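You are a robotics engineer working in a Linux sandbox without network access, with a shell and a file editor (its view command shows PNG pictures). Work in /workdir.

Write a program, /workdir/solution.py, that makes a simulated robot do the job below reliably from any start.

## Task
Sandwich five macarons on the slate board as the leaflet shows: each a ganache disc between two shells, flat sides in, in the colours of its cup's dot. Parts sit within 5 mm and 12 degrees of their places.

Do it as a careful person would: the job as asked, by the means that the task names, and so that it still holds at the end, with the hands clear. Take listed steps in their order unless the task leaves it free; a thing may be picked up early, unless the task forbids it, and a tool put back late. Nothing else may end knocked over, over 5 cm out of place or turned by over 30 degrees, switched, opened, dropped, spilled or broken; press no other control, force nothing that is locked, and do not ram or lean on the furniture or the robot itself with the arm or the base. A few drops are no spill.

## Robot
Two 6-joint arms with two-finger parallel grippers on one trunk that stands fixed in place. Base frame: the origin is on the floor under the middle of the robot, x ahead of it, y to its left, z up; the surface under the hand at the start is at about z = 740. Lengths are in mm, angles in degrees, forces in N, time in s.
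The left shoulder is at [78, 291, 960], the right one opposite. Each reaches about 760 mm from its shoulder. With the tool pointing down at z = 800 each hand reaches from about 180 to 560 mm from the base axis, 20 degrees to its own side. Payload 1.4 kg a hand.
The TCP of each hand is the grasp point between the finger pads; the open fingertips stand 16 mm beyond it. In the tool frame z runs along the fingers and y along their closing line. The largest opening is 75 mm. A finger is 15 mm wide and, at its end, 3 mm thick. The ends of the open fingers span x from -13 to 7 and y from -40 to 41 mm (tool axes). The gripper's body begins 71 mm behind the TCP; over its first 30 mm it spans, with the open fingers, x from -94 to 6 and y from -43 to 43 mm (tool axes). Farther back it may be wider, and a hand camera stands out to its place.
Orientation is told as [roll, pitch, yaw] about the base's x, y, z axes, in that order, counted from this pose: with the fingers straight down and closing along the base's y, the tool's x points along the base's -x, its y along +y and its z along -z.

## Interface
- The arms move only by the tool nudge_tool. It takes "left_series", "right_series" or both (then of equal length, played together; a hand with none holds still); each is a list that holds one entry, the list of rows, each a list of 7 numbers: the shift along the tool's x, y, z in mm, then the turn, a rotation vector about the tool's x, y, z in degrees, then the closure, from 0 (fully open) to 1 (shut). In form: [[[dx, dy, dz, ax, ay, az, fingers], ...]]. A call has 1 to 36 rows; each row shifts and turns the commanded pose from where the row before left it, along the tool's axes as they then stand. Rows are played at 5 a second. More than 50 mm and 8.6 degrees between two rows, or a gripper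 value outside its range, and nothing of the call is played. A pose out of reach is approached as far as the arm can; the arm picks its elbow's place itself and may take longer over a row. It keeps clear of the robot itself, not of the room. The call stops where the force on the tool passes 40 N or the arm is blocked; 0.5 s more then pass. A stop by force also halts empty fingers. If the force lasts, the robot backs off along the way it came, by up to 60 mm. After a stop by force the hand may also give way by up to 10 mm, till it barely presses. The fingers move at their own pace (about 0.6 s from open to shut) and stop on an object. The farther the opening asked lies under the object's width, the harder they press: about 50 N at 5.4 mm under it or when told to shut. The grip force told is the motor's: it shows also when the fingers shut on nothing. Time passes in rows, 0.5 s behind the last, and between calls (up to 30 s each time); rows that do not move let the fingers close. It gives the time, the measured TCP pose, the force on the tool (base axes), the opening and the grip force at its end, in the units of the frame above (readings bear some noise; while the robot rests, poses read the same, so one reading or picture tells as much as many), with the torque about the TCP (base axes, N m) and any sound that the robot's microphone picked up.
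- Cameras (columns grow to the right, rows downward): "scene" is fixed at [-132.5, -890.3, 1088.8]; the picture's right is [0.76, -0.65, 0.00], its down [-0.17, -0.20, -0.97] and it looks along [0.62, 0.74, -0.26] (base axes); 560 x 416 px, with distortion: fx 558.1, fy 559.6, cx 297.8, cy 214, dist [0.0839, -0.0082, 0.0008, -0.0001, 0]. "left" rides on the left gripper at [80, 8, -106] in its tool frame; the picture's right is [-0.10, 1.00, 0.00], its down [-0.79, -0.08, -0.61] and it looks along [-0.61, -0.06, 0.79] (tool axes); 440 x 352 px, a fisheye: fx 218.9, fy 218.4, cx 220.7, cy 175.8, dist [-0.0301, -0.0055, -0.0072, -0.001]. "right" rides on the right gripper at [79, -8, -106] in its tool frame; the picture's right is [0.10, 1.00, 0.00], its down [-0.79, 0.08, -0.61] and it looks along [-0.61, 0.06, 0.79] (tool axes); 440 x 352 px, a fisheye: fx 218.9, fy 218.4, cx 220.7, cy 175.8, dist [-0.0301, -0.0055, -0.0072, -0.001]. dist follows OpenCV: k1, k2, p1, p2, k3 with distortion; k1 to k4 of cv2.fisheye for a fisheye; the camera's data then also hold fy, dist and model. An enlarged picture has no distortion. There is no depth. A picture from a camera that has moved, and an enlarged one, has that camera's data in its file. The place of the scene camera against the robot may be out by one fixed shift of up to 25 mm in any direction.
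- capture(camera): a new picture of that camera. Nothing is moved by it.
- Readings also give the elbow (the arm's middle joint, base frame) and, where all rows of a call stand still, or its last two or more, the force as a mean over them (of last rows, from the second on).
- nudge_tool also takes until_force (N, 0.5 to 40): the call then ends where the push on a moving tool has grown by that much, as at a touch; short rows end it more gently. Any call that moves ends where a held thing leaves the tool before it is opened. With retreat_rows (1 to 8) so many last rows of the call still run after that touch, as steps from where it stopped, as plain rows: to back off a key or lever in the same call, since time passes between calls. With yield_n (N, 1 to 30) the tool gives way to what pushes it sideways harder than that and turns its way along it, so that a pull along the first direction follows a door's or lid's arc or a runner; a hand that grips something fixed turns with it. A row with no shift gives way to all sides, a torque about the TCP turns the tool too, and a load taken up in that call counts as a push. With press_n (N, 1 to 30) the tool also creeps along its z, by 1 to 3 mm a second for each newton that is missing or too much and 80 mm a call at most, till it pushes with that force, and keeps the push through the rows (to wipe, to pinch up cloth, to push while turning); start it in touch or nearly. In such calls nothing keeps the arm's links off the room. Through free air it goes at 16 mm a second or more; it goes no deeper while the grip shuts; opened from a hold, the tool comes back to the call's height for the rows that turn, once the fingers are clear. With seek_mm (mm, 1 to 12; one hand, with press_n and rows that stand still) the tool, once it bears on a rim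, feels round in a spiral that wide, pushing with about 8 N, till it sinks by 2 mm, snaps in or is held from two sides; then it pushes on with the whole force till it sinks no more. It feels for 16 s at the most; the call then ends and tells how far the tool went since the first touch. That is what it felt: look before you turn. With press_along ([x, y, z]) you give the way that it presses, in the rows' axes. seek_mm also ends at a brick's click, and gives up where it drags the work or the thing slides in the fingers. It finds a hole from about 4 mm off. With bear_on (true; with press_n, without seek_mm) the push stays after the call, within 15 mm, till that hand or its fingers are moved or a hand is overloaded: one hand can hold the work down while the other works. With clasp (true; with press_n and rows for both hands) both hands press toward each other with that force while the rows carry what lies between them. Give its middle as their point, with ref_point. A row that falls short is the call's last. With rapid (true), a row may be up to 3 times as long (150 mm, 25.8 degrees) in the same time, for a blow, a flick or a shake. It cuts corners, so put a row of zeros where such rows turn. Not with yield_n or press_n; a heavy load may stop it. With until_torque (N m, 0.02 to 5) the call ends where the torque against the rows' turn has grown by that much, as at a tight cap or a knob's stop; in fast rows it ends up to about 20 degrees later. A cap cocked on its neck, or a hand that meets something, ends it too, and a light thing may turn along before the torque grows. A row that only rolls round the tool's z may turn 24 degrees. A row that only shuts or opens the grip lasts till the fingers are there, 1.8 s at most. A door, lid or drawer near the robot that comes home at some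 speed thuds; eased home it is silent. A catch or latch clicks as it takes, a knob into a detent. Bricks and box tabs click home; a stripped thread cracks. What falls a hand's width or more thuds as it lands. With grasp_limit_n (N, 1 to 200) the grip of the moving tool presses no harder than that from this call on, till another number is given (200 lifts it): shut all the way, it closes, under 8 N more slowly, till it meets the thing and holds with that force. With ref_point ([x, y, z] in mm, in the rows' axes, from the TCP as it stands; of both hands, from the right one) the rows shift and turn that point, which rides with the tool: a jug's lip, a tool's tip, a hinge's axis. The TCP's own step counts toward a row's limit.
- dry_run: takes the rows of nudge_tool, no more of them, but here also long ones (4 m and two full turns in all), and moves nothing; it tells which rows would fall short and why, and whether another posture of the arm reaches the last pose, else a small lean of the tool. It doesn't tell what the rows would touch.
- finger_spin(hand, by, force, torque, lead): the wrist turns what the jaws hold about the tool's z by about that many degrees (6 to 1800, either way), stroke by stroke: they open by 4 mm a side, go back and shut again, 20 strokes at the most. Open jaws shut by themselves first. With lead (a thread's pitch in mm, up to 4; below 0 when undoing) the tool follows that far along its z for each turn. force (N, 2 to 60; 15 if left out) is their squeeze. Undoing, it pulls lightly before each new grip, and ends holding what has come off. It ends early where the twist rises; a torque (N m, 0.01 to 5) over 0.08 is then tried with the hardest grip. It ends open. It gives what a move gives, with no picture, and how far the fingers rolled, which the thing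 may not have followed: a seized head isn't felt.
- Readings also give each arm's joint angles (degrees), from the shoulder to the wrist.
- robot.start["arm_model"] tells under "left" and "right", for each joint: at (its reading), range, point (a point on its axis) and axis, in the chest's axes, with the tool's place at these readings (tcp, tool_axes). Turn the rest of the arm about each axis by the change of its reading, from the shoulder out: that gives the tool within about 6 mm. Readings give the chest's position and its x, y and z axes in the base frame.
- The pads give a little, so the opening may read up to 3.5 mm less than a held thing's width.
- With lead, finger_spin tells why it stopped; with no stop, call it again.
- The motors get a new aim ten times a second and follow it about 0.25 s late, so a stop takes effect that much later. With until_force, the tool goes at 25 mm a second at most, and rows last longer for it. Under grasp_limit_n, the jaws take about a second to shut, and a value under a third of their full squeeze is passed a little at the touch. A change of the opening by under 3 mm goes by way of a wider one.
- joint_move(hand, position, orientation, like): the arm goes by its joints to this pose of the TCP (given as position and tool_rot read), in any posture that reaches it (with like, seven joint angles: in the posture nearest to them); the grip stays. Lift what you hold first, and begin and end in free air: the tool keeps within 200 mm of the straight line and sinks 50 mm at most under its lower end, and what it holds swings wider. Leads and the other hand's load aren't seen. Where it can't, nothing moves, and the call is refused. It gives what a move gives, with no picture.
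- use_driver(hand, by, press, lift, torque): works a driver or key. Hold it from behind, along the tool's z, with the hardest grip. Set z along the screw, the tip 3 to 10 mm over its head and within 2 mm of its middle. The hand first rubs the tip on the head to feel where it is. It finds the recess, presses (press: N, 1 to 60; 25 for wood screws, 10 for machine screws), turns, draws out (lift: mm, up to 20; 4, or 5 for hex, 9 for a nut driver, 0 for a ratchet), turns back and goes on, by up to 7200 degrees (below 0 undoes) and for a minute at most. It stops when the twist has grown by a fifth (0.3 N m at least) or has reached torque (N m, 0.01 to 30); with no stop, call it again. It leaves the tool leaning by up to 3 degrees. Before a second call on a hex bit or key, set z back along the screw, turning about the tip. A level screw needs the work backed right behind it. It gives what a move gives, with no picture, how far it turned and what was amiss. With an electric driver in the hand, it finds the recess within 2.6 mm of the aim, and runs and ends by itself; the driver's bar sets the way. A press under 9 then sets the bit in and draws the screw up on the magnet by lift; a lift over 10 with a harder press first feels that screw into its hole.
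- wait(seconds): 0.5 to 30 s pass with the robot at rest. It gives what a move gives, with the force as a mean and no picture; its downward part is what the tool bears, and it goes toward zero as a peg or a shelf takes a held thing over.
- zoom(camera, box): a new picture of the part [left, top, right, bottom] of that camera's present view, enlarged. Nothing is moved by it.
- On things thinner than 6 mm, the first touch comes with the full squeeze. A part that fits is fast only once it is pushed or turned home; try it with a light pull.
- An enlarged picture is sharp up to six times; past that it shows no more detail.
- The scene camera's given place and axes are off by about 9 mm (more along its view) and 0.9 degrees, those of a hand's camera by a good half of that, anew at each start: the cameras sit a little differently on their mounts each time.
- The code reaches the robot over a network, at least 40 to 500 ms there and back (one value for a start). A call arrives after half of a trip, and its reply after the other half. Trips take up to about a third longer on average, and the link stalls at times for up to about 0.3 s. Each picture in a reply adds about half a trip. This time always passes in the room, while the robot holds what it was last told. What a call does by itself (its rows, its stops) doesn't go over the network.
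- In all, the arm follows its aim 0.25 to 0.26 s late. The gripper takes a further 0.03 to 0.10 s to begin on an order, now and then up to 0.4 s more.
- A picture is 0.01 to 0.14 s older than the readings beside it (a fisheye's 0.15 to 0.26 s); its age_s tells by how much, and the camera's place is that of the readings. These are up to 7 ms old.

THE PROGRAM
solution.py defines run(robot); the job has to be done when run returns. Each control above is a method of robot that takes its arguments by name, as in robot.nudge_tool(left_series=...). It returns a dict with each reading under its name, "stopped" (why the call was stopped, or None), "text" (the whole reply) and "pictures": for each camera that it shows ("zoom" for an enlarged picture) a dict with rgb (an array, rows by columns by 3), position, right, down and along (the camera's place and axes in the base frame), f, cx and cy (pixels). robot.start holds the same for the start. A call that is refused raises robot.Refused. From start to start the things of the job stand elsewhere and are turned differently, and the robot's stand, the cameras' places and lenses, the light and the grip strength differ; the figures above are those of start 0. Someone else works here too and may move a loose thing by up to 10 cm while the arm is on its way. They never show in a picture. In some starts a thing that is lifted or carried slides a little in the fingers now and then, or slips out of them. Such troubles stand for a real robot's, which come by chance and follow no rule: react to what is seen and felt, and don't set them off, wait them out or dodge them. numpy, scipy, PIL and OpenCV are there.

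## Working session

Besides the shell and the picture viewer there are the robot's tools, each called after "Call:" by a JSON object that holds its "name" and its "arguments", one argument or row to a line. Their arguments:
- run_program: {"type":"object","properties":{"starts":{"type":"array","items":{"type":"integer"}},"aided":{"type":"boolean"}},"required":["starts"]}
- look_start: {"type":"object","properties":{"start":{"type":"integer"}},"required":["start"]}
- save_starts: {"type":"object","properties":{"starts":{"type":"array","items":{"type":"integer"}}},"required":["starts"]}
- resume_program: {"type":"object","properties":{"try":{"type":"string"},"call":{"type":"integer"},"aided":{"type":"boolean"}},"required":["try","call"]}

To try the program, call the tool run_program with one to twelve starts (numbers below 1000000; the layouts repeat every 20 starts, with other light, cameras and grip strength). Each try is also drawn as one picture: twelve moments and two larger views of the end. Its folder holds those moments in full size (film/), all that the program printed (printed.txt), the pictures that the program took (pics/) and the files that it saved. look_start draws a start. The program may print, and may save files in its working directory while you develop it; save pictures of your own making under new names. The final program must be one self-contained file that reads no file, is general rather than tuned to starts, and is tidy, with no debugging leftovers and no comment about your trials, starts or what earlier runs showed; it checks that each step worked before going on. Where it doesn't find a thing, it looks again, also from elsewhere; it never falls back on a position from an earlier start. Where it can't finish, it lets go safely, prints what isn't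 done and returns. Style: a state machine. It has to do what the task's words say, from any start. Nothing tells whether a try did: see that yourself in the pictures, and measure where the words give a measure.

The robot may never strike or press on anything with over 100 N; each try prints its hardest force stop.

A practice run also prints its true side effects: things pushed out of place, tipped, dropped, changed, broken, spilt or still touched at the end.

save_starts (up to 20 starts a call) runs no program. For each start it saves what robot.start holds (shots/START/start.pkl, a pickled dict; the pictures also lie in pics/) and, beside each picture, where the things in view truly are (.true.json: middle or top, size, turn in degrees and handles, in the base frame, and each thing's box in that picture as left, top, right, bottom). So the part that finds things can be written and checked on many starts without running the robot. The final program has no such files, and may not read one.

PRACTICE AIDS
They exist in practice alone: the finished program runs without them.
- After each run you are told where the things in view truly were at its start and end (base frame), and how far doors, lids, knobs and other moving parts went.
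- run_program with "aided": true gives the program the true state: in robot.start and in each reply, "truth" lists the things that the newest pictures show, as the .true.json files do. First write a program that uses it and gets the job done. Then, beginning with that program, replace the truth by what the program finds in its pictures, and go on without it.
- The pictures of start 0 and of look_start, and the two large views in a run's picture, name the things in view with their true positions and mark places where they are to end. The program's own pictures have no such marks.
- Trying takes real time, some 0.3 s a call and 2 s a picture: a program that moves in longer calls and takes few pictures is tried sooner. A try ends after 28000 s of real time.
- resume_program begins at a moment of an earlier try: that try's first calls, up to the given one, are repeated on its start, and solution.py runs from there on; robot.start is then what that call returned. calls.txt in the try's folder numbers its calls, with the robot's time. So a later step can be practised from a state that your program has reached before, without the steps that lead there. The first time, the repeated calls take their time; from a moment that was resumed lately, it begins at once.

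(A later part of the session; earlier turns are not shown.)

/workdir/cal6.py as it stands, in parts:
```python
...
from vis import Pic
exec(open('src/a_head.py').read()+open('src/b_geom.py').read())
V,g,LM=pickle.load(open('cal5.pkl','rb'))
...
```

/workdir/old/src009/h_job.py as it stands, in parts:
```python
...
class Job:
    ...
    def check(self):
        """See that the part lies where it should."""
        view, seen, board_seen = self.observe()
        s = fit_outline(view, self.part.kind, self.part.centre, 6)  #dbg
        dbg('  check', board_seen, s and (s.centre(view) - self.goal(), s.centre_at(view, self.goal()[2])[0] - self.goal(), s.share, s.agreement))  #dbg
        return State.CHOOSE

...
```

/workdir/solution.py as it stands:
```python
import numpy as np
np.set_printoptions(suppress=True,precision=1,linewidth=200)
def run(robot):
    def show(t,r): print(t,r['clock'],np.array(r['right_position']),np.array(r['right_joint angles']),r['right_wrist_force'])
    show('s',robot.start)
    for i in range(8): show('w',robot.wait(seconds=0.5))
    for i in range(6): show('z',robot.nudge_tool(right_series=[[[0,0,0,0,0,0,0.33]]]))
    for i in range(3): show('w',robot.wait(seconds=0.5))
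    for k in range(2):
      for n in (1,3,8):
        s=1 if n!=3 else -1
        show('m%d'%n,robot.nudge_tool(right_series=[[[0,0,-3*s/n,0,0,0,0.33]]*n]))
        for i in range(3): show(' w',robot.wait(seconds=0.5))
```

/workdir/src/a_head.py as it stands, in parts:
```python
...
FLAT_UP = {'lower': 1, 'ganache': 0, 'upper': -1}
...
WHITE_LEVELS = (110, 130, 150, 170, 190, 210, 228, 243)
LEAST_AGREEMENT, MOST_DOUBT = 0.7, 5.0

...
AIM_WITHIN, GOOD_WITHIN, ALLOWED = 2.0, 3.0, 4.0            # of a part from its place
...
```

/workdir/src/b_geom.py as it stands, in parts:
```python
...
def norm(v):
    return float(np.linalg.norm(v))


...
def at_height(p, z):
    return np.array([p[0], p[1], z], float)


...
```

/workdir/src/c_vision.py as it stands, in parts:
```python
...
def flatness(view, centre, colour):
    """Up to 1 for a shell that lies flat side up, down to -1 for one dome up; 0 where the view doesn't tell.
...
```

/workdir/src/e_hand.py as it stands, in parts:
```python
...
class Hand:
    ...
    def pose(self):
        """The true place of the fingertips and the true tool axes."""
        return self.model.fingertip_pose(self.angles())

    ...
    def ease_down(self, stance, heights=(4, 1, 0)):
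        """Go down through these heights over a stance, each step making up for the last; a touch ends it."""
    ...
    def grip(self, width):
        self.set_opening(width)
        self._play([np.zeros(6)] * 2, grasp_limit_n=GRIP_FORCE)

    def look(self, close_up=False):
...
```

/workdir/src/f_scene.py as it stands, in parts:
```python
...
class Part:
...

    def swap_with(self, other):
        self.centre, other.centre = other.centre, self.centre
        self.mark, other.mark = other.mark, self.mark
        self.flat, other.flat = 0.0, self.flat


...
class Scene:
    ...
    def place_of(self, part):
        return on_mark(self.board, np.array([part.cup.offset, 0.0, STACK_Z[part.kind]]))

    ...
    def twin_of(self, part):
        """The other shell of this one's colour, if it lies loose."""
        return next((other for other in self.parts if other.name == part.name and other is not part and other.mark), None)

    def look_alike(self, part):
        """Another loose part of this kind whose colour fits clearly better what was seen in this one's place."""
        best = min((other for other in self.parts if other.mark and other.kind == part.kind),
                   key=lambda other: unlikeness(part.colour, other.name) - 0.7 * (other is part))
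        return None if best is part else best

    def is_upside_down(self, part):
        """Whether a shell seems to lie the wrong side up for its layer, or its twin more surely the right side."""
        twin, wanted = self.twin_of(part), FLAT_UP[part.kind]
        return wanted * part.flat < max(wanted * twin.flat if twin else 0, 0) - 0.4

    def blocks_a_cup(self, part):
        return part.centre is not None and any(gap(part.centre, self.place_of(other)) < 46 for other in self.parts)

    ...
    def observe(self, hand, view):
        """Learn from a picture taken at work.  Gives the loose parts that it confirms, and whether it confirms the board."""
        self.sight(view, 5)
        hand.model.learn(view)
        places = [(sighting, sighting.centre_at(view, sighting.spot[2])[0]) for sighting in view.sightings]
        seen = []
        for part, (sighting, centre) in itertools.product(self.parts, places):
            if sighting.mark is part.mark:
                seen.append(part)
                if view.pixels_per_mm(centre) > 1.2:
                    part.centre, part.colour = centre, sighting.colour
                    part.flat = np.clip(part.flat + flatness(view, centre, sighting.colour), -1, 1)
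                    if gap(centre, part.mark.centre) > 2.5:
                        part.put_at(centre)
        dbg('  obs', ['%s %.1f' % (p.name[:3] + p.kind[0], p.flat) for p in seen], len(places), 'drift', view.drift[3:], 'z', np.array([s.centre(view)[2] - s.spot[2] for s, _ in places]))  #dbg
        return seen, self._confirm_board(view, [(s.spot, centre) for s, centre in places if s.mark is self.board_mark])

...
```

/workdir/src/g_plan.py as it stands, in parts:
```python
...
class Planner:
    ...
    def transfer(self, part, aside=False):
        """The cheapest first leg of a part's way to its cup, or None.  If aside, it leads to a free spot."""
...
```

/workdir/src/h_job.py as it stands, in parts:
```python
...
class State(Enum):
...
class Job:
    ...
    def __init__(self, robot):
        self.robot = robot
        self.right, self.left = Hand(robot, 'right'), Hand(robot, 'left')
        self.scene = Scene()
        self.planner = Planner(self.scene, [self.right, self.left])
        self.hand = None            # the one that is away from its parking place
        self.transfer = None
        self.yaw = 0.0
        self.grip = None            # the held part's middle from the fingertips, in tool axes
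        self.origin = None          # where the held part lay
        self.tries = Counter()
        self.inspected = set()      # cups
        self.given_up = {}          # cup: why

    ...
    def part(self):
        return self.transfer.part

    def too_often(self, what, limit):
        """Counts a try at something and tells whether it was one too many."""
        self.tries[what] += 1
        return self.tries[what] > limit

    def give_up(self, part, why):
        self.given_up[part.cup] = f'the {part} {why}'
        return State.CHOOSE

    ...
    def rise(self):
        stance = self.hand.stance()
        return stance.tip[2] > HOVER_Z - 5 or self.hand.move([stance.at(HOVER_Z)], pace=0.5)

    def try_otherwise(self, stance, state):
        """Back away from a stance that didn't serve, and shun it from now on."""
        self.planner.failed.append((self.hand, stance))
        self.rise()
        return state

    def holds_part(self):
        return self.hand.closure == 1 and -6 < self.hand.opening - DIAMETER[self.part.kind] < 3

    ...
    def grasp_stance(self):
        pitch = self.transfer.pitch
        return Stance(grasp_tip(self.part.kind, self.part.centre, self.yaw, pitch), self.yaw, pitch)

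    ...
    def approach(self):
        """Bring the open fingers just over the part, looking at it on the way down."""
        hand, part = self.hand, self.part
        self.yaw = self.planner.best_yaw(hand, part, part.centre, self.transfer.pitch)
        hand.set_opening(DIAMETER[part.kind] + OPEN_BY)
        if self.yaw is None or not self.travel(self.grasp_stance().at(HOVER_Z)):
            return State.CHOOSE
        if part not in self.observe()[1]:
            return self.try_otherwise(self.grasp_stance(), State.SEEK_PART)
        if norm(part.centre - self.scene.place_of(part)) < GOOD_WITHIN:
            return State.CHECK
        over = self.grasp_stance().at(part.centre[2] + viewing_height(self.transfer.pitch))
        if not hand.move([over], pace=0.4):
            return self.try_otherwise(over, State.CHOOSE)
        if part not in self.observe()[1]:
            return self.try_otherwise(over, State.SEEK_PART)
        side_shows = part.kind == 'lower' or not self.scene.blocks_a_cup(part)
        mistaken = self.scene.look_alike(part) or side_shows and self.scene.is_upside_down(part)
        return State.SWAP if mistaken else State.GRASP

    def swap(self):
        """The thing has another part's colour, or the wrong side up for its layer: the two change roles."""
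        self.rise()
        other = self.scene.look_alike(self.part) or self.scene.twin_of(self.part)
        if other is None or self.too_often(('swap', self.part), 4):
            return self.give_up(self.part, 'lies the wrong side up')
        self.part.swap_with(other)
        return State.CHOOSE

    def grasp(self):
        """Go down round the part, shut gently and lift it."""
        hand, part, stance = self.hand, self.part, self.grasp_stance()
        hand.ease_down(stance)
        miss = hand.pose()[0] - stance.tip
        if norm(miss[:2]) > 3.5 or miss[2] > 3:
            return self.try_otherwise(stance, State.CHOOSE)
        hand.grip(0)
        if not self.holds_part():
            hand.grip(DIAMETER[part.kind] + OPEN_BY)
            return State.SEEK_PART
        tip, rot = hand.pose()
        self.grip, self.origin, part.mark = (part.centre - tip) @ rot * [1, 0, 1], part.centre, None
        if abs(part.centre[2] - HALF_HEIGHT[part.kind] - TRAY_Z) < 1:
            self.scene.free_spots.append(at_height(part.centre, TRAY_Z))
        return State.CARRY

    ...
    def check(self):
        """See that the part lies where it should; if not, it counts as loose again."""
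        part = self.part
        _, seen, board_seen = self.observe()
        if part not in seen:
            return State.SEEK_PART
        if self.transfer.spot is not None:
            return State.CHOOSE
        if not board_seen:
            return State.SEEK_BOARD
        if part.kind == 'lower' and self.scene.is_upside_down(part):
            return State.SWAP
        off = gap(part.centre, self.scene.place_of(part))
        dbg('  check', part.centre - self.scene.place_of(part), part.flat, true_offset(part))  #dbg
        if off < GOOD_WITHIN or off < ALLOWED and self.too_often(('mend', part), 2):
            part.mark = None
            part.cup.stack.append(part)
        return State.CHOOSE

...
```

```bash
cd /workdir && cat src/c_vision.py; sed -n 305,325p src/f_scene.py
```

```text
# ------------------------------------------------------------------ pictures

class View:
    """A hand camera's picture, the arm's angles, and the camera's true pose as far as it is known."""

    def __init__(self, picture, q, opening):
        self.rgb = picture['rgb'].astype(np.float32)
        self.focal = np.array([picture['f'], picture.get('fy', picture['f'])])
        self.middle = np.array([picture['cx'], picture['cy']]) - 0.5
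        self.fisheye = picture['dist'] if picture.get('model') == 'fisheye' else None
        self.q, self.opening = q, opening
        self.drift = np.zeros(6)
        self.pos = self.rot = None
        self.gripper = self.cover = None
        self.sightings = []

    def _stretch(self, angle):
        k, a2 = self.fisheye, np.minimum(angle ** 2, 1.7)
        return 1 + a2 * (k[0] + a2 * (k[1] + a2 * (k[2] + a2 * k[3])))

    def pixels(self, points):
        local = (np.asarray(points, float) - self.pos) @ self.rot
        if self.fisheye is None:
            flat = local[..., :2] / np.maximum(local[..., 2:], 0.05 * np.linalg.norm(local, axis=-1, keepdims=True))
            return flat * self.focal + self.middle
        radius = np.maximum(np.linalg.norm(local[..., :2], axis=-1, keepdims=True), 1e-9)
        angle = np.arctan2(radius, local[..., 2:])
        return local[..., :2] / radius * angle * self._stretch(angle) * self.focal + self.middle

    def rays(self, pixels):
        flat = (np.asarray(pixels, float) - self.middle) / self.focal
        radius = np.maximum(np.linalg.norm(flat, axis=-1, keepdims=True), 1e-9)
        angle = np.arctan(radius)
        if self.fisheye is not None:
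            for _ in range(8):
                angle = radius / self._stretch(angle)
        return np.concatenate([flat / radius * np.sin(angle), np.cos(angle)], -1) @ self.rot.T

    def on_plane(self, pixels, z):
        rays = self.rays(pixels)
        return self.pos + rays * (z - self.pos[2]) / np.minimum(rays[..., 2:], -0.02)

    def colours(self, pixels):
        grid = np.asarray(pixels, np.float32).reshape(-1, pixels.shape[-2], 2)
        return cv2.remap(self.rgb, grid, None, cv2.INTER_LINEAR).reshape(pixels.shape[:-1] + (3,))

    def pixels_per_mm(self, point):
        return self.focal[0] / norm(point - self.pos)

    def _fill(self, points, level, margin):
        hull = cv2.convexHull(np.round(self.pixels(points)).astype(np.int32))
        cv2.fillConvexPoly(self.cover, hull, level)
        cv2.polylines(self.cover, [hull], True, level, max(1, int(2 * margin * self.pixels_per_mm(points.mean(0)))))

    def level(self, centre):
        """Of two things that overlap in the picture, the one with the higher level hides the other."""
        return float(centre[2] - 0.01 * gap(centre, self.pos))

    def block_out(self, things=()):
        """Note what the gripper and these (kind, centre) things hide."""
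        self.cover = np.zeros(self.rgb.shape[:2], np.float32)
        for kind, centre in sorted(things, key=lambda thing: self.level(thing[1])):
            self._fill(SHAPES[kind] + centre, self.level(centre), 1.0)
        for corners in self.gripper:
            self._fill(corners, 1e4, 1.0)
        if self.fisheye is not None:
            rows, columns = np.indices(self.cover.shape)
            self.cover[np.hypot(columns - self.middle[0], rows - self.middle[1]) > 0.97 * self.focal[0]] = 1e4

    def shows(self, pixels, level=1e3):
        """Which pixels lie in the picture with nothing of a higher level in front."""
        size = np.array(self.cover.shape[::-1])
        index = np.clip(np.round(pixels), 0, size - 1).astype(int)
        inside = ((pixels > 1) & (pixels < size - 2)).all(-1)
        return inside & (self.cover[index[..., 1], index[..., 0]] < level + 0.2)

    def ring(self, centre, radius, count=24):
        """Pixels of a level circle."""
        angles = np.linspace(0, 2 * np.pi, count, endpoint=False)
        return self.pixels(centre + radius * np.c_[np.cos(angles), np.sin(angles), np.zeros(count)])

    def colour_around(self, centre, radius, level=1e3):
        """Median colour on a level circle, or None where too little of it shows."""
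        pixels = self.ring(centre, radius)
        seen = self.shows(pixels, level)
        return np.median(self.colours(pixels)[seen], 0) if seen.mean() > 0.3 else None


def chroma(rgb):
    return (rgb + 4) / np.sum(rgb + 4, axis=-1, keepdims=True)


def unlikeness(rgb, name):
    """How far a colour lies from a named one, whatever the exposure; under 1 is a fair match."""
    gains = np.geomspace(0.5, 1.9, 30)
    shades = np.minimum(np.outer(gains, COLOURS[name]), 255)
    return float(np.min(np.linalg.norm(chroma(shades) - chroma(rgb), axis=1) / 0.05
                        + np.abs(np.log(shades.sum(1) / (rgb.sum() + 1))) / 0.3 + np.log(gains) ** 2 / 0.6))


def name_each(colours, names):
    """Give every list of colour readings its own name, so that they fit best together."""
    names = list(names)
    _, picks = linear_sum_assignment([[np.mean([unlikeness(rgb, name) for rgb in readings]) for name in names]
                                      for readings in colours])
    return [names[i] for i in picks]


def akin(rgb, other):
    """Whether two colours may be the same one under another exposure."""
    a, b = chroma(rgb) - 1 / 3, chroma(other) - 1 / 3
    return norm(a - b) < 0.03 + 0.65 * max(norm(a), norm(b))


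@dataclass
class Blob:
    """A round patch: a disc of any kind, a cup's dot or a cup's rim."""
    sort: str
    centre: np.ndarray
    width: float
    colour: np.ndarray
    flaw: float


def find_blobs(view, slack=0.15):
    """The round patches in a picture whose sizes are right within this share."""
    smooth = cv2.GaussianBlur(view.rgb, (0, 0), 0.7)
    hue, saturation, value = cv2.split(cv2.cvtColor(smooth / 255, cv2.COLOR_RGB2HSV))
    masks = [((hue - low) % 360 < high - low) & (saturation > least) & (value > 0.1)
             for (low, high), leasts in HUE_BANDS for least in leasts]
    masks += [(smooth.min(2) > level) & (saturation < 0.3) for level in WHITE_LEVELS]
    blobs = [_as_blob(view, contour, slack) for mask in masks
             for contour in cv2.findContours(mask.astype(np.uint8), cv2.RETR_LIST, cv2.CHAIN_APPROX_NONE)[0]]
    kept = []
    for blob in sorted(filter(None, blobs), key=lambda b: b.flaw):
        if all(gap(blob.centre, other.centre) > 0.5 * other.width for other in kept):
            kept.append(blob)
    return kept


def _as_blob(view, contour, slack):
    area = -cv2.contourArea(contour, True)      # holes run the other way round
    if area < 40 or area < 0.88 * cv2.contourArea(cv2.convexHull(contour)):
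        return None
    pixels, z = contour[:, 0].astype(float), USUAL_Z['disc']
    points = view.on_plane(pixels, z)
    centre = points.mean(0)
    slope = gap(centre, view.pos) / (view.pos[2] - z)
    if slope > 3 or view.shows(pixels, view.level(centre + 4 * UP)).mean() < 0.85:
        return None
    along = heading(bearing(centre - view.pos))
    frame = np.array([along, np.cross(UP, along)])
    local = (points - centre) @ frame.T
    length, width = np.ptp(local, axis=0) + 0.7 / view.pixels_per_mm(centre)
    fill = cv2.contourArea(local.astype(np.float32)) / (np.pi / 4 * np.prod(np.ptp(local, axis=0)) + 1e-6)
    if not (15 < width < 70 and 0.88 < fill < 1.12 and 1 - slack < length / width < 1 + slack + 0.22 * slope):
        return None
    centre = centre + (local.max(0) + local.min(0)) / 2 @ frame
    core, colour, ground = (view.colour_around(centre, share * width) for share in (0.08, 0.4, 0.62))
    sort = None if core is None or colour is None or ground is None else _sort_of(core, colour, ground, width)
    if sort is None or abs(np.log(width / DIAMETER[sort])) > slack + 0.04:
        return None
    centre = view.on_plane(view.pixels(centre), USUAL_Z[sort])
    return Blob(sort, centre, width, colour, abs(fill - 1) + abs(np.log(width / DIAMETER[sort])))


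def _sort_of(core, colour, ground, width):
    white = colour.min() > 0.8 * colour.max()
    stands_out = ground.sum() < 0.88 * colour.sum()
    if white and core.sum() < 0.55 * colour.sum() and width > 33:
        return 'rim'
    if norm(np.log((core + 20) / (colour + 20))) < 0.3 and width > 29:
        return 'disc' if stands_out or colour.min() < 0.9 * colour.max() else None
    return 'dot' if stands_out else None


@dataclass
class Sighting:
    """A thing's middle as measured in one picture: in the camera's frame, with its weights."""
    local: np.ndarray
    weights: np.ndarray
    share: float = 1.0          # of the whole outline, the part that fitted
    agreement: float = 1.0      # of the visible outline, the part that fitted
    colour: np.ndarray = None
    mark: object = None         # what was seen,
    spot: np.ndarray = None     # and which point of it (x and y in its own frame, z as it is)

    def centre(self, view):
        return view.pos + view.rot @ self.local

    def centre_at(self, view, z):
        """The middle, if it lies at height z, and by how many spreads its size disagrees with that."""
        centre = self.centre(view)
        rise = np.linalg.solve(self.weights.T @ self.weights, view.rot[2])
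        spread = rise @ view.rot[2] + 0.8 ** 2
        return centre + view.rot @ rise * (z - centre[2]) / spread, (centre[2] - z) / np.sqrt(spread)


def rough_sighting(view, blob, mark):
    """A blob as a sighting of a mark; its size tells its distance."""
    ray = blob.centre - view.pos
    sight, distance = ray / norm(ray), norm(view.on_plane(view.pixels(blob.centre), USUAL_Z['disc']) - view.pos)
    along = np.outer(sight, sight)
    weights = (np.eye(3) - along) / (1 + 1 / view.pixels_per_mm(blob.centre)) + along / (0.05 * distance)
    return Sighting(sight * distance * DIAMETER[blob.sort] / blob.width @ view.rot, weights @ view.rot,
                    mark=mark, spot=USUAL_Z[blob.sort] * UP)


def outline(view, shape, centre, count=56):
    """Points spaced round a shape as it is seen: their offsets from its middle, pixels and outward normals."""
    pixels = view.pixels(shape + centre)
    hull = cv2.convexHull(pixels.astype(np.float32), returnPoints=False)[:, 0]
    hull = np.r_[hull, hull[0]]
    run = np.r_[0, np.cumsum(np.linalg.norm(np.diff(pixels[hull], axis=0), axis=1))]
    stops = np.linspace(0, run[-1], count, endpoint=False)
    offsets = np.array([np.interp(stops, run, column) for column in shape[hull].T]).T
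    pixels = view.pixels(offsets + centre)
    tangents = np.roll(pixels, -1, 0) - np.roll(pixels, 1, 0)
    normals = tangents[:, ::-1] * [1, -1] / (np.linalg.norm(tangents, axis=1, keepdims=True) + 1e-9)
    return offsets, pixels, normals * np.sign(np.sum(normals * (pixels - pixels.mean(0))))


def find_edges(view, pixels, normals, reach, colour, kind):
    """Where along each normal the thing ends (in pixels), whether that is clear, and whether its hue runs on.

    A coloured part ends where its hue ends, so that shade and shadow don't count.  Without a colour,
    or where the hue runs on into the part below, the steepest fall into the dark is taken."""
    steps = np.arange(-reach - 2, reach + 2.01, 0.5)
    strip = view.colours(pixels[:, None] + normals[:, None] * steps[:, None])
    change = np.pad(strip[:, 2:] - strip[:, :-2], ((0, 0), (1, 1), (0, 0)))
    index, rows = np.arange(len(steps)), np.arange(len(pixels))
    strength, runs_on = -change.sum(2) / np.sqrt(3), np.zeros(len(pixels), bool)
    end = np.argmax(strength / (strip.sum(2) + 10) ** 2, 1) - 1.5
    if colour is not None:
        hue_end = np.argmin(np.cumsum(_foreignness(strip, colour, kind) - 0.5, 1), 1) + 0.5
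        runs_on = hue_end > len(steps) - 2
        end = np.where(runs_on, end, hue_end)
        strength = np.where(runs_on[:, None], strength, np.linalg.norm(change, axis=2))
    peak = np.argmax(strength * (np.abs(index - end[:, None]) <= 3), 1)
    top = strength[rows, peak]
    weights = np.maximum(strength - 0.5 * top[:, None], 0) * (np.abs(index - peak[:, None]) <= 3)
    clear = (top > np.where(runs_on, 8, 4)) & (peak > 2) & (peak < len(steps) - 3)
    return (weights * steps).sum(1) / np.maximum(weights.sum(1), 1e-6), clear, runs_on


def _foreignness(strip, colour, kind):
    """0 where a colour may be the part's own, lit or shaded; 1 where it is not.  Strips run outward."""
    own, tints = chroma(colour) - 0.333, chroma(strip) - 0.333
    light = strip.sum(2)
    ratio = light / np.clip(light[:, :4].mean(1, keepdims=True), 0.75 * colour.sum(), 1.6 * colour.sum())
    if kind == 'ganache' and colour.min() > (0.72 if colour.mean() > 90 else 0.8) * colour.max():
        darkest = 0.8 if colour.min() < 245 else 0.95
        return np.clip(np.maximum(np.linalg.norm(tints - own, axis=2) / 0.07, 0.5 + (darkest - ratio) / 0.3), 0, 1)
    darkest = 0.0 if kind == 'upper' else 0.68
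    along = tints @ own / norm(own)
    across = np.linalg.norm(tints - along[..., None] * own / norm(own), axis=2)
    paler = (1 - along / norm(own)) / 0.75
    other_hue = across / (0.035 + 0.45 * np.maximum(along, 0))
    return np.clip(np.max([paler, other_hue, (ratio - 1.15) / 0.5, 0.5 + (darkest - ratio) / 0.4], 0), 0, 1)


def fit_outline(view, kind, guess, reach=4.0, slant=0.01):
    """Fit a shape's outline to the picture's edges, from a guess at most reach mm off; it may tilt by about slant.

    On the near side an edge may be the top's brink or the bottom of the flank, whichever it is closer to."""
    centre, tilt, level = np.array(guess, float), np.zeros(3), view.level(guess)
    scale = view.pixels_per_mm(centre)
    if (centre - view.pos) @ view.rot[:, 2] < 40 or scale * DIAMETER[kind] < 11:
        return None
    colour = None
    if kind in LAYERS:
        colour = view.colour_around(centre + UP * HALF_HEIGHT[kind] * 0.8, 11, level)
        if colour is None:
            return None
    tolerance = 0.35 + (0.3 if kind in LAYERS else 0.1) * scale
    for span, leeway in ((reach, 0.1), (reach / 2, 0.5), (1.2, 8)):
        face, whole = (shapes[kind] @ turn(tilt).T for shapes in (FACES, SHAPES))
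        offsets, pixels, normals = outline(view, face, centre)
        flank = np.subtract(*[(view.pixels(shape + centre) @ normals.T).max(0) for shape in (whole, face)])
        shifts, clear, runs_on = find_edges(view, pixels + normals * flank[:, None] / 2, normals,
                                            max(2.5, span * scale) + flank.max() / 2, colour, kind)
        shifts += flank / 2
        seen = np.all([view.shows(pixels + normals * step[:, None], level)
                       for step in (0 * flank - 2, flank / 2, flank + 2)], 0)
        use = seen & clear & ~(runs_on & (span == reach))
        if use.sum() < 12:
            return None
        nudged = [offsets + axis for axis in np.eye(3)] + [offsets @ turn(axis).T for axis in np.eye(3)[:2]]
        jac = ((view.pixels(np.array(nudged) + centre) - pixels) * normals).sum(2).T
        step = np.zeros(5)
        for width in tolerance * np.array([8, 4, 3, 2, 1.5, 1, 1, 1]):
            edges = shifts - flank * (shifts - jac @ step > flank / 2)
            weights = use / (1 + ((edges - jac @ step) / width) ** 2) ** 2
            weights /= 1 + (flank / width / 2) ** 2 * (width > tolerance)
            normal = jac.T @ (jac * weights[:, None])
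            prior = np.diag(width / np.array([8, 8, leeway, slant, slant])) ** 2
            step = np.linalg.solve(normal + prior, jac.T @ (weights * edges))
        centre, tilt = centre + step[:3], tilt + [*step[3:], 0]
    fitted = use & (np.abs(edges - jac @ step) < 2 * tolerance)
    distance = norm(centre - view.pos)
    sight = (centre - view.pos) / distance
    size_error = (0.12 + 0.25 / scale) / (DIAMETER[kind] / 2)
    spread = (np.linalg.inv((normal + prior * [0, 0, 0, 1, 1]) / (1.5 * tolerance) ** 2 + np.eye(5) / 50 ** 2)[:3, :3]
              + np.eye(3) * (0.1 + 0.2 / scale) ** 2 + np.outer(sight, sight) * (size_error * distance) ** 2)
    weights = np.linalg.cholesky(np.linalg.inv(spread)).T @ view.rot
    agreement = fitted.sum() / max(np.sum(fitted | seen & ~runs_on), 1)
    return Sighting((centre - view.pos) @ view.rot, weights, fitted.mean(), agreement, colour)


def flatness(view, centre, colour):
    """Up to 1 for a shell that lies flat side up, down to -1 for one dome up; 0 where the view doesn't tell.

    The flat side's brink is ruffled, so the far edge is rough; a dome hides that brink and looks smooth."""
    scale, steepness = view.pixels_per_mm(centre), (view.pos - centre)[2] / norm(view.pos - centre)
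    angles = np.linspace(-70, 70, 141)
    outward = heading(bearing(centre - view.pos) + angles)
    brink = centre + 3 * UP + 19.7 * outward
    pixels = view.pixels(brink)
    normals = view.pixels(brink + outward) - pixels
    stretch = np.linalg.norm(normals, axis=1)
    normals /= stretch[:, None]
    shifts, clear, runs_on = find_edges(view, pixels, normals, 3.5 * scale, colour, 'upper')
    clear &= ~runs_on & view.shows(pixels + 2 * normals, view.level(centre + 3 * UP))
    if clear.mean() < 0.7 or not 0.45 < steepness < 0.95:
        return 0.0
    radii = (shifts / stretch)[clear]
    ruffle = radii - np.polyval(np.polyfit(angles[clear], radii, 4), angles[clear])
    ruffle = np.convolve(ruffle, np.ones(5) / 5, 'valid')
    roughness = np.percentile(np.abs(ruffle), 70) + 1e-3
    grain = 0.02 + 0.06 / (scale * steepness)
    ruffled = np.hypot(grain, 0.17)
    verdict = np.log(roughness ** 2 / (grain * ruffled)) / np.log(ruffled / grain)
    return float(np.clip(verdict, -1, 1) * np.clip(scale - 0.7, 0, 1))


def find_fingertips(views, mount_pos, mount_rot):
    """The fingertips' middle in the camera's frame, from close-ups of the open fingers on a light ground."""
    step = 0.2
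    xs, ys = np.arange(-22, 32, step), np.arange(-62, 62, step)
    plane = np.stack(np.broadcast_arrays(xs[:, None], ys, FINGERTIP[2]), -1)
    local = (plane - mount_pos) @ mount_rot
    light = np.max([view.colours(view.pixels(view.pos + local @ view.rot.T)).mean(2) for view in views], 0)
    finger, ground = np.percentile(light[:20], 8), np.median(light)
    if ground < 1.8 * finger:
        return None
    dark = cv2.morphologyEx((light < (finger + ground) / 2).astype(np.uint8), cv2.MORPH_OPEN, np.ones((5, 5)))
    labels = cv2.connectedComponents(dark)[1]
    corners = []
    for side in (-1, 1):
        rooted = labels[0][(labels[0] > 0) & (side * ys > 15)]
        if not len(rooted):
            return None
        mask = labels == np.bincount(rooted).argmax()
        apex = np.nonzero(mask.any(1))[0].max()
        rows = mask[max(apex - int(7 / step), 0):max(apex - int(2 / step), 1)]
        if rows.sum(1).max() * step > 14:
            return None
        corners.append([xs[apex], side * (np.median([np.min(side * ys[row]) for row in rows]) - step / 2)])
    (x_a, y_a), (x_b, y_b) = corners
    scale = views[0].opening / (y_b - y_a)
    if abs(x_a - x_b) > 2.5 or not 0.85 < scale < 1.15:
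        return None
    return scale * (np.array([[(x_a + x_b) / 2, (y_a + y_b) / 2, FINGERTIP[2]]]) - mount_pos) @ mount_rot
        return TABLE_Z if disc.on_dark else TRAY_Z

    def find_parts(self, things, wanted):
        """Tell which of these things the wanted parts are; gives those that were found."""
        discs = [Disc(mark, finds) for mark, finds in self._on_table(things).items() if finds[0][1].sort == 'disc']
        parts = wanted + [part for part in self.known_parts() if part not in wanted]
        costs = np.reshape([disc.doubt(part, part in wanted) for part in parts for disc in discs], (len(parts), -1))
        if discs and not self.known_parts():
            costs = costs + self._straying(parts, discs, costs)
        found = []
        for row, column in zip(*linear_sum_assignment(np.minimum(costs, MOST_DOUBT))):
            part, disc = parts[row], discs[column]
            if part in wanted: dbg('  find', part, disc.centre_at(749), '%.2f %.2f' % (costs[row, column], disc.flat))  #dbg
            if part in wanted and costs[row, column] < MOST_DOUBT:
                support = TRAY_Z if part.centre is None else self.support_under(disc, part)
                part.put_at(disc.centre_at(support + HALF_HEIGHT[part.kind]))
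                part.flat, part.colour = disc.flat, disc.colours[0]
                found.append(part)
        return found

    @staticmethod
```

```bash
cd /workdir && cat build.py harness.py t63.py; ls; ls runs 2>/dev/null | tail -5
```

```text
import glob,sys
src=''.join(open(f).read() for f in sorted(glob.glob('/workdir/src/*.py')))
if len(sys.argv)>1 and sys.argv[1]=='final':
    src=''.join(l for l in src.splitlines(True) if not l.rstrip().endswith('#dbg'))
else:
    src+=''.join(open(f).read() for f in sys.argv[1:])+open('/workdir/harness.py').read()
compile(src,'solution.py','exec'); open('/workdir/solution.py','w').write(src); print(len(src.splitlines()),'lines')


# ---- development harness
import pickle as _pickle, time as _time, traceback as _tb
np.set_printoptions(suppress=True, linewidth=200, precision=1)
_LOG = open('log.txt', 'w'); _REC = []
def dbg(*a):
    print(*a, file=_LOG); _LOG.flush()
class Recorder:
    def __init__(s, robot):
        s.robot, s.start, s.Refused = robot, robot.start, robot.Refused
        s.f = open('rec.pkl', 'wb'); _pickle.dump(('start', {}, robot.start), s.f); s.n = 0
    def __getattr__(s, name):
        def call(**kw):
            r = getattr(s.robot, name)(**kw); s.n += 1
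            _pickle.dump((name, kw, r), s.f); s.f.flush()
            if r.get('pictures'):
                dbg(' pic', s.n, name, kw.get('camera'))
                TRUTH[:] = r.get('truth') or []
            return r
        return call
TRUTH = []
def true_offset(part):
    B = [t for t in TRUTH if 'slate' in t['name']]
    if not B: return ''
    place = on_mark(Mark(at_height(B[0]['centre'], 0), B[0]['yaw']), np.array([part.cup.offset, 13.5, STACK_Z[part.kind]]))
    T = sorted((t for t in TRUTH if t['name'].startswith(part.name)), key=lambda t: norm(t['centre'] - place))
    return 'TRUE', T and (T[0]['centre'] - place, T[0]['tilt'])
_run = run
def run(robot):
    t0 = _time.time(); c0 = _time.process_time()
    try:
        _run(Recorder(robot))
    except Exception:
        dbg(_tb.format_exc()); print(_tb.format_exc()[-600:])
    dbg('real', _time.time() - t0, 'cpu', _time.process_time() - c0, 'ended', _time.ctime())
# integrate the commanded pose and compare with the readings
from lib import *
np.set_printoptions(precision=2,linewidth=220)
def track(run,side):
    R=records(run); h=Hand(Stub(R[0][2]),side); pos,rot=h.read_pos.copy(),h.read_rot.copy(); out=[]
    for n,(name,kw,r) in enumerate(R):
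        if name!='nudge_tool' or side+'_series' not in kw: continue
        rows=np.array(kw[side+'_series'][0])
        for row in rows: pos=pos+rot@row[:3]; rot=rot@turn(row[3:6])
        h._note(r)
        if r['stopped']: pos,rot=h.read_pos.copy(),h.read_rot.copy()
        q=h.angles(); qc=h.chain.inverse(pos,rot)[0]
        out.append(dict(n=n,rows=rows,q=q,qc=qc,e=h.read_pos-pos,stop=bool(r['stopped']),t=r['clock'],F=np.array(r[side+'_wrist_force']),uf='until_force' in kw))
    return out
if __name__=='__main__':
    for o in track(sys.argv[1],sys.argv[2])[int(sys.argv[3]):int(sys.argv[4])]:
        print(o['n'],len(o['rows']),'t%.1f'%o['t'],'e',o['e'].round(1),'dq',o['q']-o['qc'],'qc',o['qc'][1:3].round(1),'STOP' if o['stop'] else '')
build.py
cal1.py
cal2.py
cal3.py
cal4.py
cal5.pkl
cal5.py
cal6.py
ds
ds2.py
dsl.py
ev.py
exp1.py
exp_base.py
f15.pkl
harness.py
kin.py
lib.py
log.txt
mont.py
moves.pkl
old
pics
pics.py
pn.py
replay.py
runs
score.py
shots
show.py
solution.py
sp.pkl
src
start0
story.py
t1.py
t10.py
t11.py
t12.py
t13.py
t14.py
t15.py
t16.py
t17.py
t18.py
t19.py
t2.py
t20.py
t21.py
t22.py
t23.py
t24.py
t25.py
t26.py
t27.py
t28.py
t29.py
t3.py
t30.py
t31.py
t32.py
t33.py
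t34.py
t35.py
t36.py
t37.py
t38.py
t39.py
t4.py
t40.py
t41.py
t42.py
t43.py
t44.py
t45.py
t46.py
t47.py
t48.py
t49.py
t5.py
t50.py
t51.py
t52.py
t53.py
t54.py
t55.py
t56.py
t57.py
t58.py
t59.py
t6.py
t60.py
t61.py
t62.py
t63.py
t7.py
t8.py
t9.py
tab.py
v
views.pkl
vis.py
x_dry.py
x_fault.py
x_hunt.py
x_lag.py
018_start54
018_start55
018_start56
018_start8
019_start49
```

```bash
cd /workdir && mkdir -p old/src_d && cp src/*.py old/src_d/ && cat t48.py t50.py t61.py score.py lib.py && ls runs | sed 's/_start.*//' | uniq -c
```

```text
from ev import *
S={}; ims=[]
for o,v,k,n,c,t,w in cases(sys.argv[1]):
    if k=='ganache' or o['target'][0]!=n or gap(c,o['pose'][0])>15 or o['state'] not in('APPROACH','CHECK','AIM'): continue
    for kk in('lower','upper'):
        s=fit_part(v,kk,c,5)
        key=(o['state'],'high' if o['pose'][0][2]>795 else 'low',k,'right' if kk==k else 'WRONG')
        if s is None or (not is_sound(s,v,c,5,.45) and w!='held'): S.setdefault(key,[]).append((np.nan,np.nan)); continue
        cc=s.centre_at(v,c[2])[0]; f=flatness(v,cc,s.colour)*FLAT_UP[k]
        S.setdefault(key,[]).append((f,s.centre(v)[2]-c[2]))
        if f<-.1:
            im,_=crop(v,c,160); label(im,'%s:%d %s'%(o['run'][9:],o['n'],o['state'])); label(im,'%s as %s %.1f e%d'%(k,kk,f,np.degrees(np.arctan2(v.pos[2]-c[2],gap(v.pos,c)))),155); ims.append(im)
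for k in sorted(S):
    f,z=np.array(S[k]).T; print(' '.join(k).ljust(27),len(f),'nofit %d good %d weak %d zero %d wrong %d'%(np.isnan(f).sum(),(f>.5).sum(),((f<=.5)&(f>=-.1)&(f!=0)).sum(),(f==0).sum(),(f<-.1).sum()),'z %.1f±%.1f'%(np.nanmean(z),np.nanstd(z)))
print(len(ims)); sheet(ims[::len(ims)//32+1],8)
from lib import *
np.set_printoptions(precision=0)
for run in sys.argv[1:]:
    R=records(run); L=open(f'runs/{run}/log.txt').read().splitlines(); print('--',run)
    for i,l in enumerate(L):
        if 'FAULT drop' in l or 'thing left' in l:
            col=l.split()[2] if 'FAULT' in l else [x for x in L[:i] if x.startswith('==')][-1].split()[2]
            n=next(int(x.split()[1]) for x in L[i:] if x.startswith(' pic'))
            seq=[]
            for x in L[i+1:]:
                if x.startswith('=='):
                    if x.split()[2]!=col and seq and x.split()[1]!='CHOOSE': break
                    seq.append(x.split()[1][:6].lower())
                elif x.startswith(' pic') and seq and seq[-1].startswith('seek'): seq[-1]+='.'
            print(n,l.strip()[:70].replace('FAULT drop ',''),[(t['centre'],t['tilt']) for t in R[n][2]['truth'] if t['name'].startswith(col)],' '.join(seq[:9]))
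# every grasp: width, force, tip height over the part's underside, and what followed
from lib import *
from score import nums
import collections
A=collections.defaultdict(list)
for run in sys.argv[1:]:
    L=open(f'runs/{run}/log.txt').read().splitlines(); st=None
    for i,l in enumerate(L):
        if l.startswith('=='): st=l.split(); first=True
        elif l.startswith('   to'): to=nums(l)
        elif st[1]=='GRASP' and 'grasp_limit' in l and first:
            first=False; n=nums(l.split(' F ')[1]); nxt=[x.split()[1] for x in L[i:i+14] if x.startswith('==')][:2]
            ok=nxt[:2]==['CARRY','AIM'] or nxt==['CARRY']
            A[st[3]].append((n[3],n[4],n[2],to[2]+to[7],ok))
            if not ok or n[4]<7: print(run,st[2:4],'w %.1f f %.1f Fz %.1f'%(n[3],n[4],n[2]),'tip',to[:3],'miss',to[5:8],nxt)
for k,a in A.items():
    a=np.array(a); g=a[:,4]>0; print(k,len(a),g.sum(),*[np.percentile(a[g,i],[0,5,50,95,100]) for i in range(4)])
# per part: true offset at each stage (aided runs)
from lib import *
import re
np.set_printoptions(precision=1)
def nums(s): return np.array([float(x) for x in re.findall(r'-?\d+\.?\d*',s)])
def offsets(T):
    B=[t for t in T if 'slate' in t['name']]
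    if not B: return {}
    M=Mark(at_height(B[0]['centre'],0),B[0]['yaw']); o={}
    for t in T:
        if t['size'][0]<50 and 755<t['centre'][2]<781:
            k='g' if 'ganache' in t['name'] else 'l' if t['tilt']>90 else 'u'
            pl=min((on_mark(M,np.array([x,13.5,0])) for x in CUP_OFFSETS),key=lambda c:gap(c,t['centre']))
            if gap(pl,t['centre'])<25: o[t['name'].split()[0],k]=(np.array(t['centre'])-pl,min(t['tilt'],180-t['tilt']))
    return o
PAIR=dict(green='chocolate',yellow='mango',purple='vanilla',brown='caramel',blue='raspberry')
if __name__=='__main__':
  for run in sys.argv[1:]:
    R=records(run); last={}; first={}; st=None
    for l in open(f'runs/{run}/log.txt'):
        if l.startswith('=='): st=l.split()
        elif l.startswith(' pic'):
            o=offsets(R[int(l.split()[1])][2]['truth']); last.update(o)
            if st[1]=='CHECK' and (st[2],st[3][0]) in o: first.setdefault((st[2],st[3][0]),o[st[2],st[3][0]])
    f=lambda D,k:'%.1f'%norm(D[k][0][:2]) if k in D else ' - '
    print(run[4:].ljust(8),' | '.join(' '.join(k[1]+f(first,k)+'>'+f(last,k) for k in((s,'l'),(g,'g'),(s,'u'))) for s,g in PAIR.items()))
import pickle,glob,sys,json,time
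exec(''.join(open(f).read() for f in sorted(glob.glob('/workdir/src/*.py'))))
from mont import mont
np.set_printoptions(suppress=True,linewidth=200,precision=2)
def raw_view(pic,side,R=None,p=None,opening=75.):
    v=View(pic,None,opening); Rc=Rotation.from_matrix(np.array([pic['right'],pic['down'],pic['along']]).T).as_matrix()
    v.rot=Rc if R is None else R; v.pos=np.array(pic['position']) if p is None else p
    s=1 if side=='left' else -1
    Rm=Rotation.from_matrix(np.array([[-0.098*s,0.995,0],[-0.787,-0.078*s,-0.612],[-0.609,-0.06*s,0.791]]).T).as_matrix()
    Rt=v.rot@Rm.T; pt=v.pos-Rt@CAMERA_MOUNT[side]; v.Rm=Rm
    v.gripper=[pt+((c+[0,opening/2,0])*[1,sg,1])@Rt.T for c in FINGER_ENDS for sg in(1,-1)]+[pt+GRIPPER_BODY@Rt.T]
    v.block_out(); return v
def dbg(*a):
    if VERBOSE: print(*a)
VERBOSE=False
TRUTH=[]
def records(run):
    f=open(f'/workdir/runs/{run}/rec.pkl','rb'); o=[]
    while True:
        try: o.append(pickle.load(f))
        except EOFError: return o
class Stub:
    class Refused(Exception): pass
    def __init__(s,start): s.start=start
def start_of(n): return pickle.load(open(f'/workdir/shots/{n}/start.pkl','rb'))
def true_offset(p): return ''
class Replay:
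    class Refused(Exception): pass
    def __init__(s,R): s.R=R; s.start=R[0][2]; s.n=0
    def __getattr__(s,name):
        def call(**kw):
            s.n+=1; assert s.R[s.n][0]==name,(s.n,name,s.R[s.n][0]); return s.R[s.n][2]
        return call
      1 002
      1 003
      2 004
      1 005
      1 006
      1 007
      6 008
      4 009
      2 010
      1 011
      6 012
      1 013
      1 014
     12 015
     12 016
      6 017
     12 018
      1 019
```

```bash
cd /workdir && python3 - <<'EOF'
import re
def sub(f,a,b):
    s=open(f).read(); assert s.count(a)==1,(f,a,s.count(a)); open(f,'w').write(s.replace(a,b))
F='src/f_scene.py'; J='src/h_job.py'
sub(F,'''    def swap_with(self, other):''','''    def note_side(self, view):
        """Weigh what this picture tells of a shell's upper side against what was thought of it."""
        if self.kind != 'ganache':
            self.flat = float(np.clip(0.4 * self.flat + flatness(view, self.centre, self.colour), -1, 1))

    def swap_with(self, other):''')
sub(F,'''        """Whether a shell seems to lie the wrong side up for its layer, or its twin more surely the right side."""
        twin, wanted = self.twin_of(part), FLAT_UP[part.kind]
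        return wanted * part.flat < max(wanted * twin.flat if twin else 0, 0) - 0.4
''','''        """Whether a shell may lie the wrong side up for its layer; while its twin isn't known, a doubt is enough."""
        twin, wanted = self.twin_of(part), FLAT_UP[part.kind]
        return wanted * part.flat < (0.5 + 0.6 * min(wanted * twin.flat, 0) if twin else -SIDE_CLEAR)
''')
sub(F,'''                    part.flat = np.clip(part.flat + flatness(view, centre, sighting.colour), -1, 1)
''','')
sub(J,'''        if part not in self.observe()[1]:
            return self.try_otherwise(self.grasp_stance(), State.SEEK_PART)
        if norm(part.centre - self.scene.place_of(part)) < GOOD_WITHIN:
            return State.CHECK
''','''        view, seen, _ = self.observe()
        if part not in seen:
            return self.try_otherwise(self.grasp_stance(), State.SEEK_PART)
        if norm(part.centre - self.scene.place_of(part)) < GOOD_WITHIN:
            return State.CHECK
        part.note_side(view)
        dbg('  side', part.flat)  #dbg
        side_shows = part.kind == 'lower' or not self.scene.blocks_a_cup(part)
        if self.scene.look_alike(part) or side_shows and self.scene.is_upside_down(part):
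            return State.SWAP
''')
sub(J,'''        side_shows = part.kind == 'lower' or not self.scene.blocks_a_cup(part)
        mistaken = self.scene.look_alike(part) or side_shows and self.scene.is_upside_down(part)
        return State.SWAP if mistaken else State.GRASP
''','''        return State.SWAP if self.scene.look_alike(part) else State.GRASP
''')
sub(J,'''        _, seen, board_seen = self.observe()
        if part not in seen:
            return State.SEEK_PART
        if self.transfer.spot''','''        view, seen, board_seen = self.observe()
        if part not in seen:
            return State.SEEK_PART
        if self.transfer.spot''')
sub(J,'''        if part.kind == 'lower' and self.scene.is_upside_down(part):
            return State.SWAP
''','''        part.note_side(view)
        if part.kind == 'lower' and part.flat < -SIDE_CLEAR:
            return State.SWAP
''')
sub('src/a_head.py','LEAST_AGREEMENT, MOST_DOUBT = 0.7, 5.0','LEAST_AGREEMENT, MOST_DOUBT, SIDE_CLEAR = 0.7, 5.0, 0.4')
EOF
timeout 500 python3 t48.py '018*'
```

```text
AIM high lower WRONG        79 nofit 0 good 73 weak 0 zero 6 wrong 0 z 1.8±1.3
AIM high lower right        79 nofit 0 good 74 weak 0 zero 5 wrong 0 z -0.4±1.1
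AIM high upper WRONG        91 nofit 0 good 28 weak 19 zero 3 wrong 41 z -2.0±1.7
AIM high upper right        91 nofit 0 good 39 weak 13 zero 3 wrong 36 z -0.9±1.0
APPROACH high lower WRONG   69 nofit 0 good 69 weak 0 zero 0 wrong 0 z 2.6±1.7
APPROACH high lower right   69 nofit 0 good 68 weak 1 zero 0 wrong 0 z -0.3±1.1
APPROACH high upper WRONG   69 nofit 0 good 65 weak 3 zero 1 wrong 0 z -2.5±1.1
APPROACH high upper right   69 nofit 0 good 69 weak 0 zero 0 wrong 0 z 0.9±1.0
APPROACH low lower WRONG    66 nofit 0 good 66 weak 0 zero 0 wrong 0 z 2.1±1.2
APPROACH low lower right    66 nofit 0 good 66 weak 0 zero 0 wrong 0 z -0.2±0.8
APPROACH low upper WRONG    66 nofit 1 good 49 weak 11 zero 0 wrong 5 z -3.1±1.2
APPROACH low upper right    66 nofit 0 good 63 weak 3 zero 0 wrong 0 z 0.1±0.9
CHECK high lower WRONG      79 nofit 8 good 70 weak 1 zero 0 wrong 0 z 3.4±1.4
CHECK high lower right      79 nofit 0 good 75 weak 3 zero 1 wrong 0 z 0.4±1.0
CHECK high upper WRONG      150 nofit 0 good 120 weak 13 zero 2 wrong 15 z -1.6±1.1
CHECK high upper right      150 nofit 0 good 117 weak 8 zero 1 wrong 24 z 1.0±1.0
121
```

```bash
cd /workdir && python3 - <<'EOF'
def sub(f,a,b):
    s=open(f).read(); assert s.count(a)==1,(f,a,s.count(a)); open(f,'w').write(s.replace(a,b))
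J='src/h_job.py'
sub(J,'''        """The thing has another part's colour, or the wrong side up for its layer: the two change roles."""
        self.rise()
        other = self.scene.look_alike(self.part) or self.scene.twin_of(self.part)
        if other is None or self.too_often(('swap', self.part), 4):
            return self.give_up(self.part, 'lies the wrong side up')
        self.part.swap_with(other)
''','''        """The thing has another part's colour, or the wrong side up: the two change roles, or it gets another look."""
        self.rise()
        if self.too_often(('swap', self.part), 4):
            return self.give_up(self.part, 'lies the wrong side up')
        other = self.scene.look_alike(self.part) or self.scene.twin_of(self.part)
        if other is None:
            return self.try_otherwise(self.grasp_stance(), State.CHOOSE)
        self.part.swap_with(other)
''')
sub(J,'''        """Go down round the part, shut gently and lift it."""
        hand, part, stance = self.hand, self.part, self.grasp_stance()
        hand.ease_down(stance)
''','''        """Go down round the part and shut gently.  A hand whose fingers have slid off a part goes deeper."""
        hand, part, stance = self.hand, self.part, self.grasp_stance()
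        stance = stance.at(stance.tip[2] - 0.8 * min(self.tries['slid off', hand], 2))
        hand.ease_down(stance)
''')
sub(J,'''        if not self.holds_part():
            hand.grip(DIAMETER[part.kind] + OPEN_BY)
''','''        if not self.holds_part():
            self.tries['slid off', hand] += 1
            hand.grip(DIAMETER[part.kind] + OPEN_BY)
''')
EOF
timeout 500 python3 t50.py $(ls runs | grep -E '^01[2568]') 2>&1 | grep -v '^--' | cut -c1-260
```

```text
301 move l 5 {} t 459.9 F [-0.1, 0.0, 0.6] w 27.4 0.1 stopped in row 4 (le [([345.0, 14.0, 759.0], 180), ([425.0, 308.0, 749.0], 0)] seek_p. choose approa grasp carry seek_p. choose approa grasp
144 move r 12 {} t 238.0 F [0.6, 1.0, -0.2] w 19.0 0.0 stopped in row 12 ( [([407.0, -243.0, 761.0], 170), ([408.0, 150.0, 749.0], 0)] seek_p. choose approa seek_p. choose approa seek_p. choose approa
108 move l 2 {'grasp_limit_n': 10} t 152.9 F [-1.4, 1.7, 0.2] w 40.0 7.7 s [([308.0, -174.0, 807.0], 172), ([476.0, 152.0, 749.0], 0)] carry aim set_do releas check choose approa check choose
282 move r 5 {} t 454.5 F [0.4, 0.8, -0.5] w 24.1 0.1 stopped in row 3 (ri [([541.0, -497.0, 748.0], 0)] seek_p. choose approa grasp carry seek_p. choose approa grasp
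294 move r 5 {} t 469.8 F [1.0, 0.7, 0.0] w 20.8 0.0 stopped in row 2 (rig [([542.0, -498.0, 748.0], 0)] seek_p. choose approa grasp carry aim close_ set_do close_
118 move l 2 {'grasp_limit_n': 10} t 164.6 F [-2.8, 3.7, 0.5] w 36.7 1.8 s [([279.0, 171.0, 749.0], 180), ([386.0, -133.0, 762.0], 6)] carry seek_p. choose approa grasp choose approa grasp carry
492 move l 18 {} t 885.3 F [1.1, -0.6, -0.3] w 21.9 0.2 stopped in row 10  [([439.0, -62.0, 759.0], 180), ([611.0, 147.0, 749.0], 0)] seek_p. choose approa grasp carry aim close_ set_do releas
292 move r 5 {} t 425.5 F [-0.2, 0.2, 0.0] w 27.4 0.1 stopped in row 5 (ri [([352.0, -145.0, 759.0], 180), ([243.0, 182.0, 749.0], 0)] seek_p. choose approa grasp carry aim close_ set_do releas
149 move r 2 {'grasp_limit_n': 10} t 216.3 F [0.6, 0.5, 0.7] w 40.0 5.5 st [([345.0, -204.0, 807.0], 173), ([542.0, 204.0, 749.0], 0)] carry aim close_ set_do releas check choose
```

```bash
cd /workdir && cat x_fault.py; timeout 300 python3 t61.py 018_start49 | cut -c1-200
```

```text
# ---- fault injection (development only)
_carry = Job.carry
def _faulty_carry(self):
    if not hasattr(self, 'rng'):
        self.rng = np.random.default_rng(int(abs(self.robot.start['left_position'][0] * 1e3 + self.robot.start['right_position'][1] * 10)))
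        self.carries = 0
        self.drops = set(self.rng.choice(np.arange(2, 20), 5, replace=False))
        a = self.rng.uniform(0, 360)
        b = Mark(self.scene.board.centre + self.rng.uniform(25, 70) * heading(a), self.scene.board.yaw + self.rng.uniform(-15, 15))
        dbg('  FAULT board', b.centre - self.scene.board.centre, b.yaw - self.scene.board.yaw)
        self.scene.board, self.scene.board_mark = b, Mark(b.centre, b.yaw)
    self.carries += 1
    if self.carries in self.drops:
        self.rise()
        self.yaw = self.planner.best_yaw(self.hand, self.part, self.goal(), self.transfer.pitch)
        route = self.yaw is not None and self.planner.route(self.hand, self.release_stance(0).at(HOVER_Z), self.part)
        if route:
            a, b = ([self.hand.stance()] + route)[-2:]
            f = max(1 - self.rng.uniform(0, 150) / max(gap(a.tip, b.tip), 1), 0)
            self.hand.move(route[:-1] + [Stance(a.tip + f * (b.tip - a.tip), a.yaw + f * (b.yaw - a.yaw), b.pitch)])
            self.hand.grip(48); self.hand.grip(0)
            dbg('  FAULT drop', self.part, self.hand.pose()[0], 'from goal', gap(self.hand.pose()[0], self.goal()))
            return self.lost_part()
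    return _carry(self)
Job.carry = _faulty_carry
018_start49 ['green', 'lower'] w 38.9 f 5.9 Fz 2.6 tip [383.1 127.9 749.6] miss [-0.   0.4  0.8] ['CARRY', 'AIM']
018_start49 ['mango', 'ganache'] w 36.6 f 6.0 Fz 0.1 tip [ 470.6 -496.8  747.9] miss [-0.9  0.9 -0.5] ['CARRY', 'AIM']
018_start49 ['raspberry', 'ganache'] w 35.6 f 6.0 Fz 3.5 tip [ 537.2 -496.3  747.2] miss [-1.4  0.4 -0.7] ['CARRY', 'SEEK_PART']
018_start49 ['raspberry', 'ganache'] w 34.6 f 3.1 Fz 5.4 tip [ 538.1 -496.4  747.1] miss [ 0.2 -0.1 -0.1] ['CARRY', 'SEEK_PART']
018_start49 ['raspberry', 'ganache'] w 37.0 f 6.8 Fz 1.9 tip [ 537.8 -497.7  747. ] miss [ 0.  -0.3 -0.8] ['CARRY', 'AIM']
018_start49 ['caramel', 'ganache'] w 0.0 f 4.2 Fz 0.8 tip [ 605.3 -493.2  748.8] miss [0.2 0.8 0.3] ['SEEK_PART', 'CHOOSE']
018_start49 ['yellow', 'upper'] w 32.3 f 2.4 Fz 3.7 tip [379.2 125.9 748.1] miss [ 2.   1.1 -0.4] ['SEEK_PART', 'CHOOSE']
018_start49 ['purple', 'upper'] w 0.0 f 1.5 Fz 5.8 tip [377.4 127.  748.2] miss [ 0.6  0.  -0.3] ['SEEK_PART', 'CHOOSE']
lower 8 8 [38.6 38.6 39.1 39.9 39.9] [ 5.9  7.  12.2 14.5 15. ] [0.1 0.2 0.7 4.6 5. ] [747.2 747.3 748.6 750.2 750.4]
ganache 11 8 [36.6 36.6 36.6 37.  37. ] [ 6.   6.3  8.8 12.1 12.7] [-0.7 -0.6  0.8  2.   2. ] [745.9 746.  747.9 767.6 767.7]
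upper 12 10 [38.3 38.3 38.8 39.1 39.3] [10.  10.4 12.4 13.7 13.8] [-0.3 -0.3  0.4  5.   5.5] [746.1 746.4 747.  748.9 749.5]
```

```bash
cd /workdir && python3 - <<'EOF'
def sub(f,a,b):
    s=open(f).read(); assert s.count(a)==1,(f,a,s.count(a)); open(f,'w').write(s.replace(a,b))
J='src/h_job.py'
sub(J,'''        self.grip = None
        self.part.centre = at_height(self.hand.pose()[0], TRAY_Z''','''        self.grip = None
        self.tries['slid off', self.hand] += 1
        self.part.centre = at_height(self.hand.pose()[0], TRAY_Z''')
EOF
python3 build.py x_fault.py
```

```text
1922 lines
```

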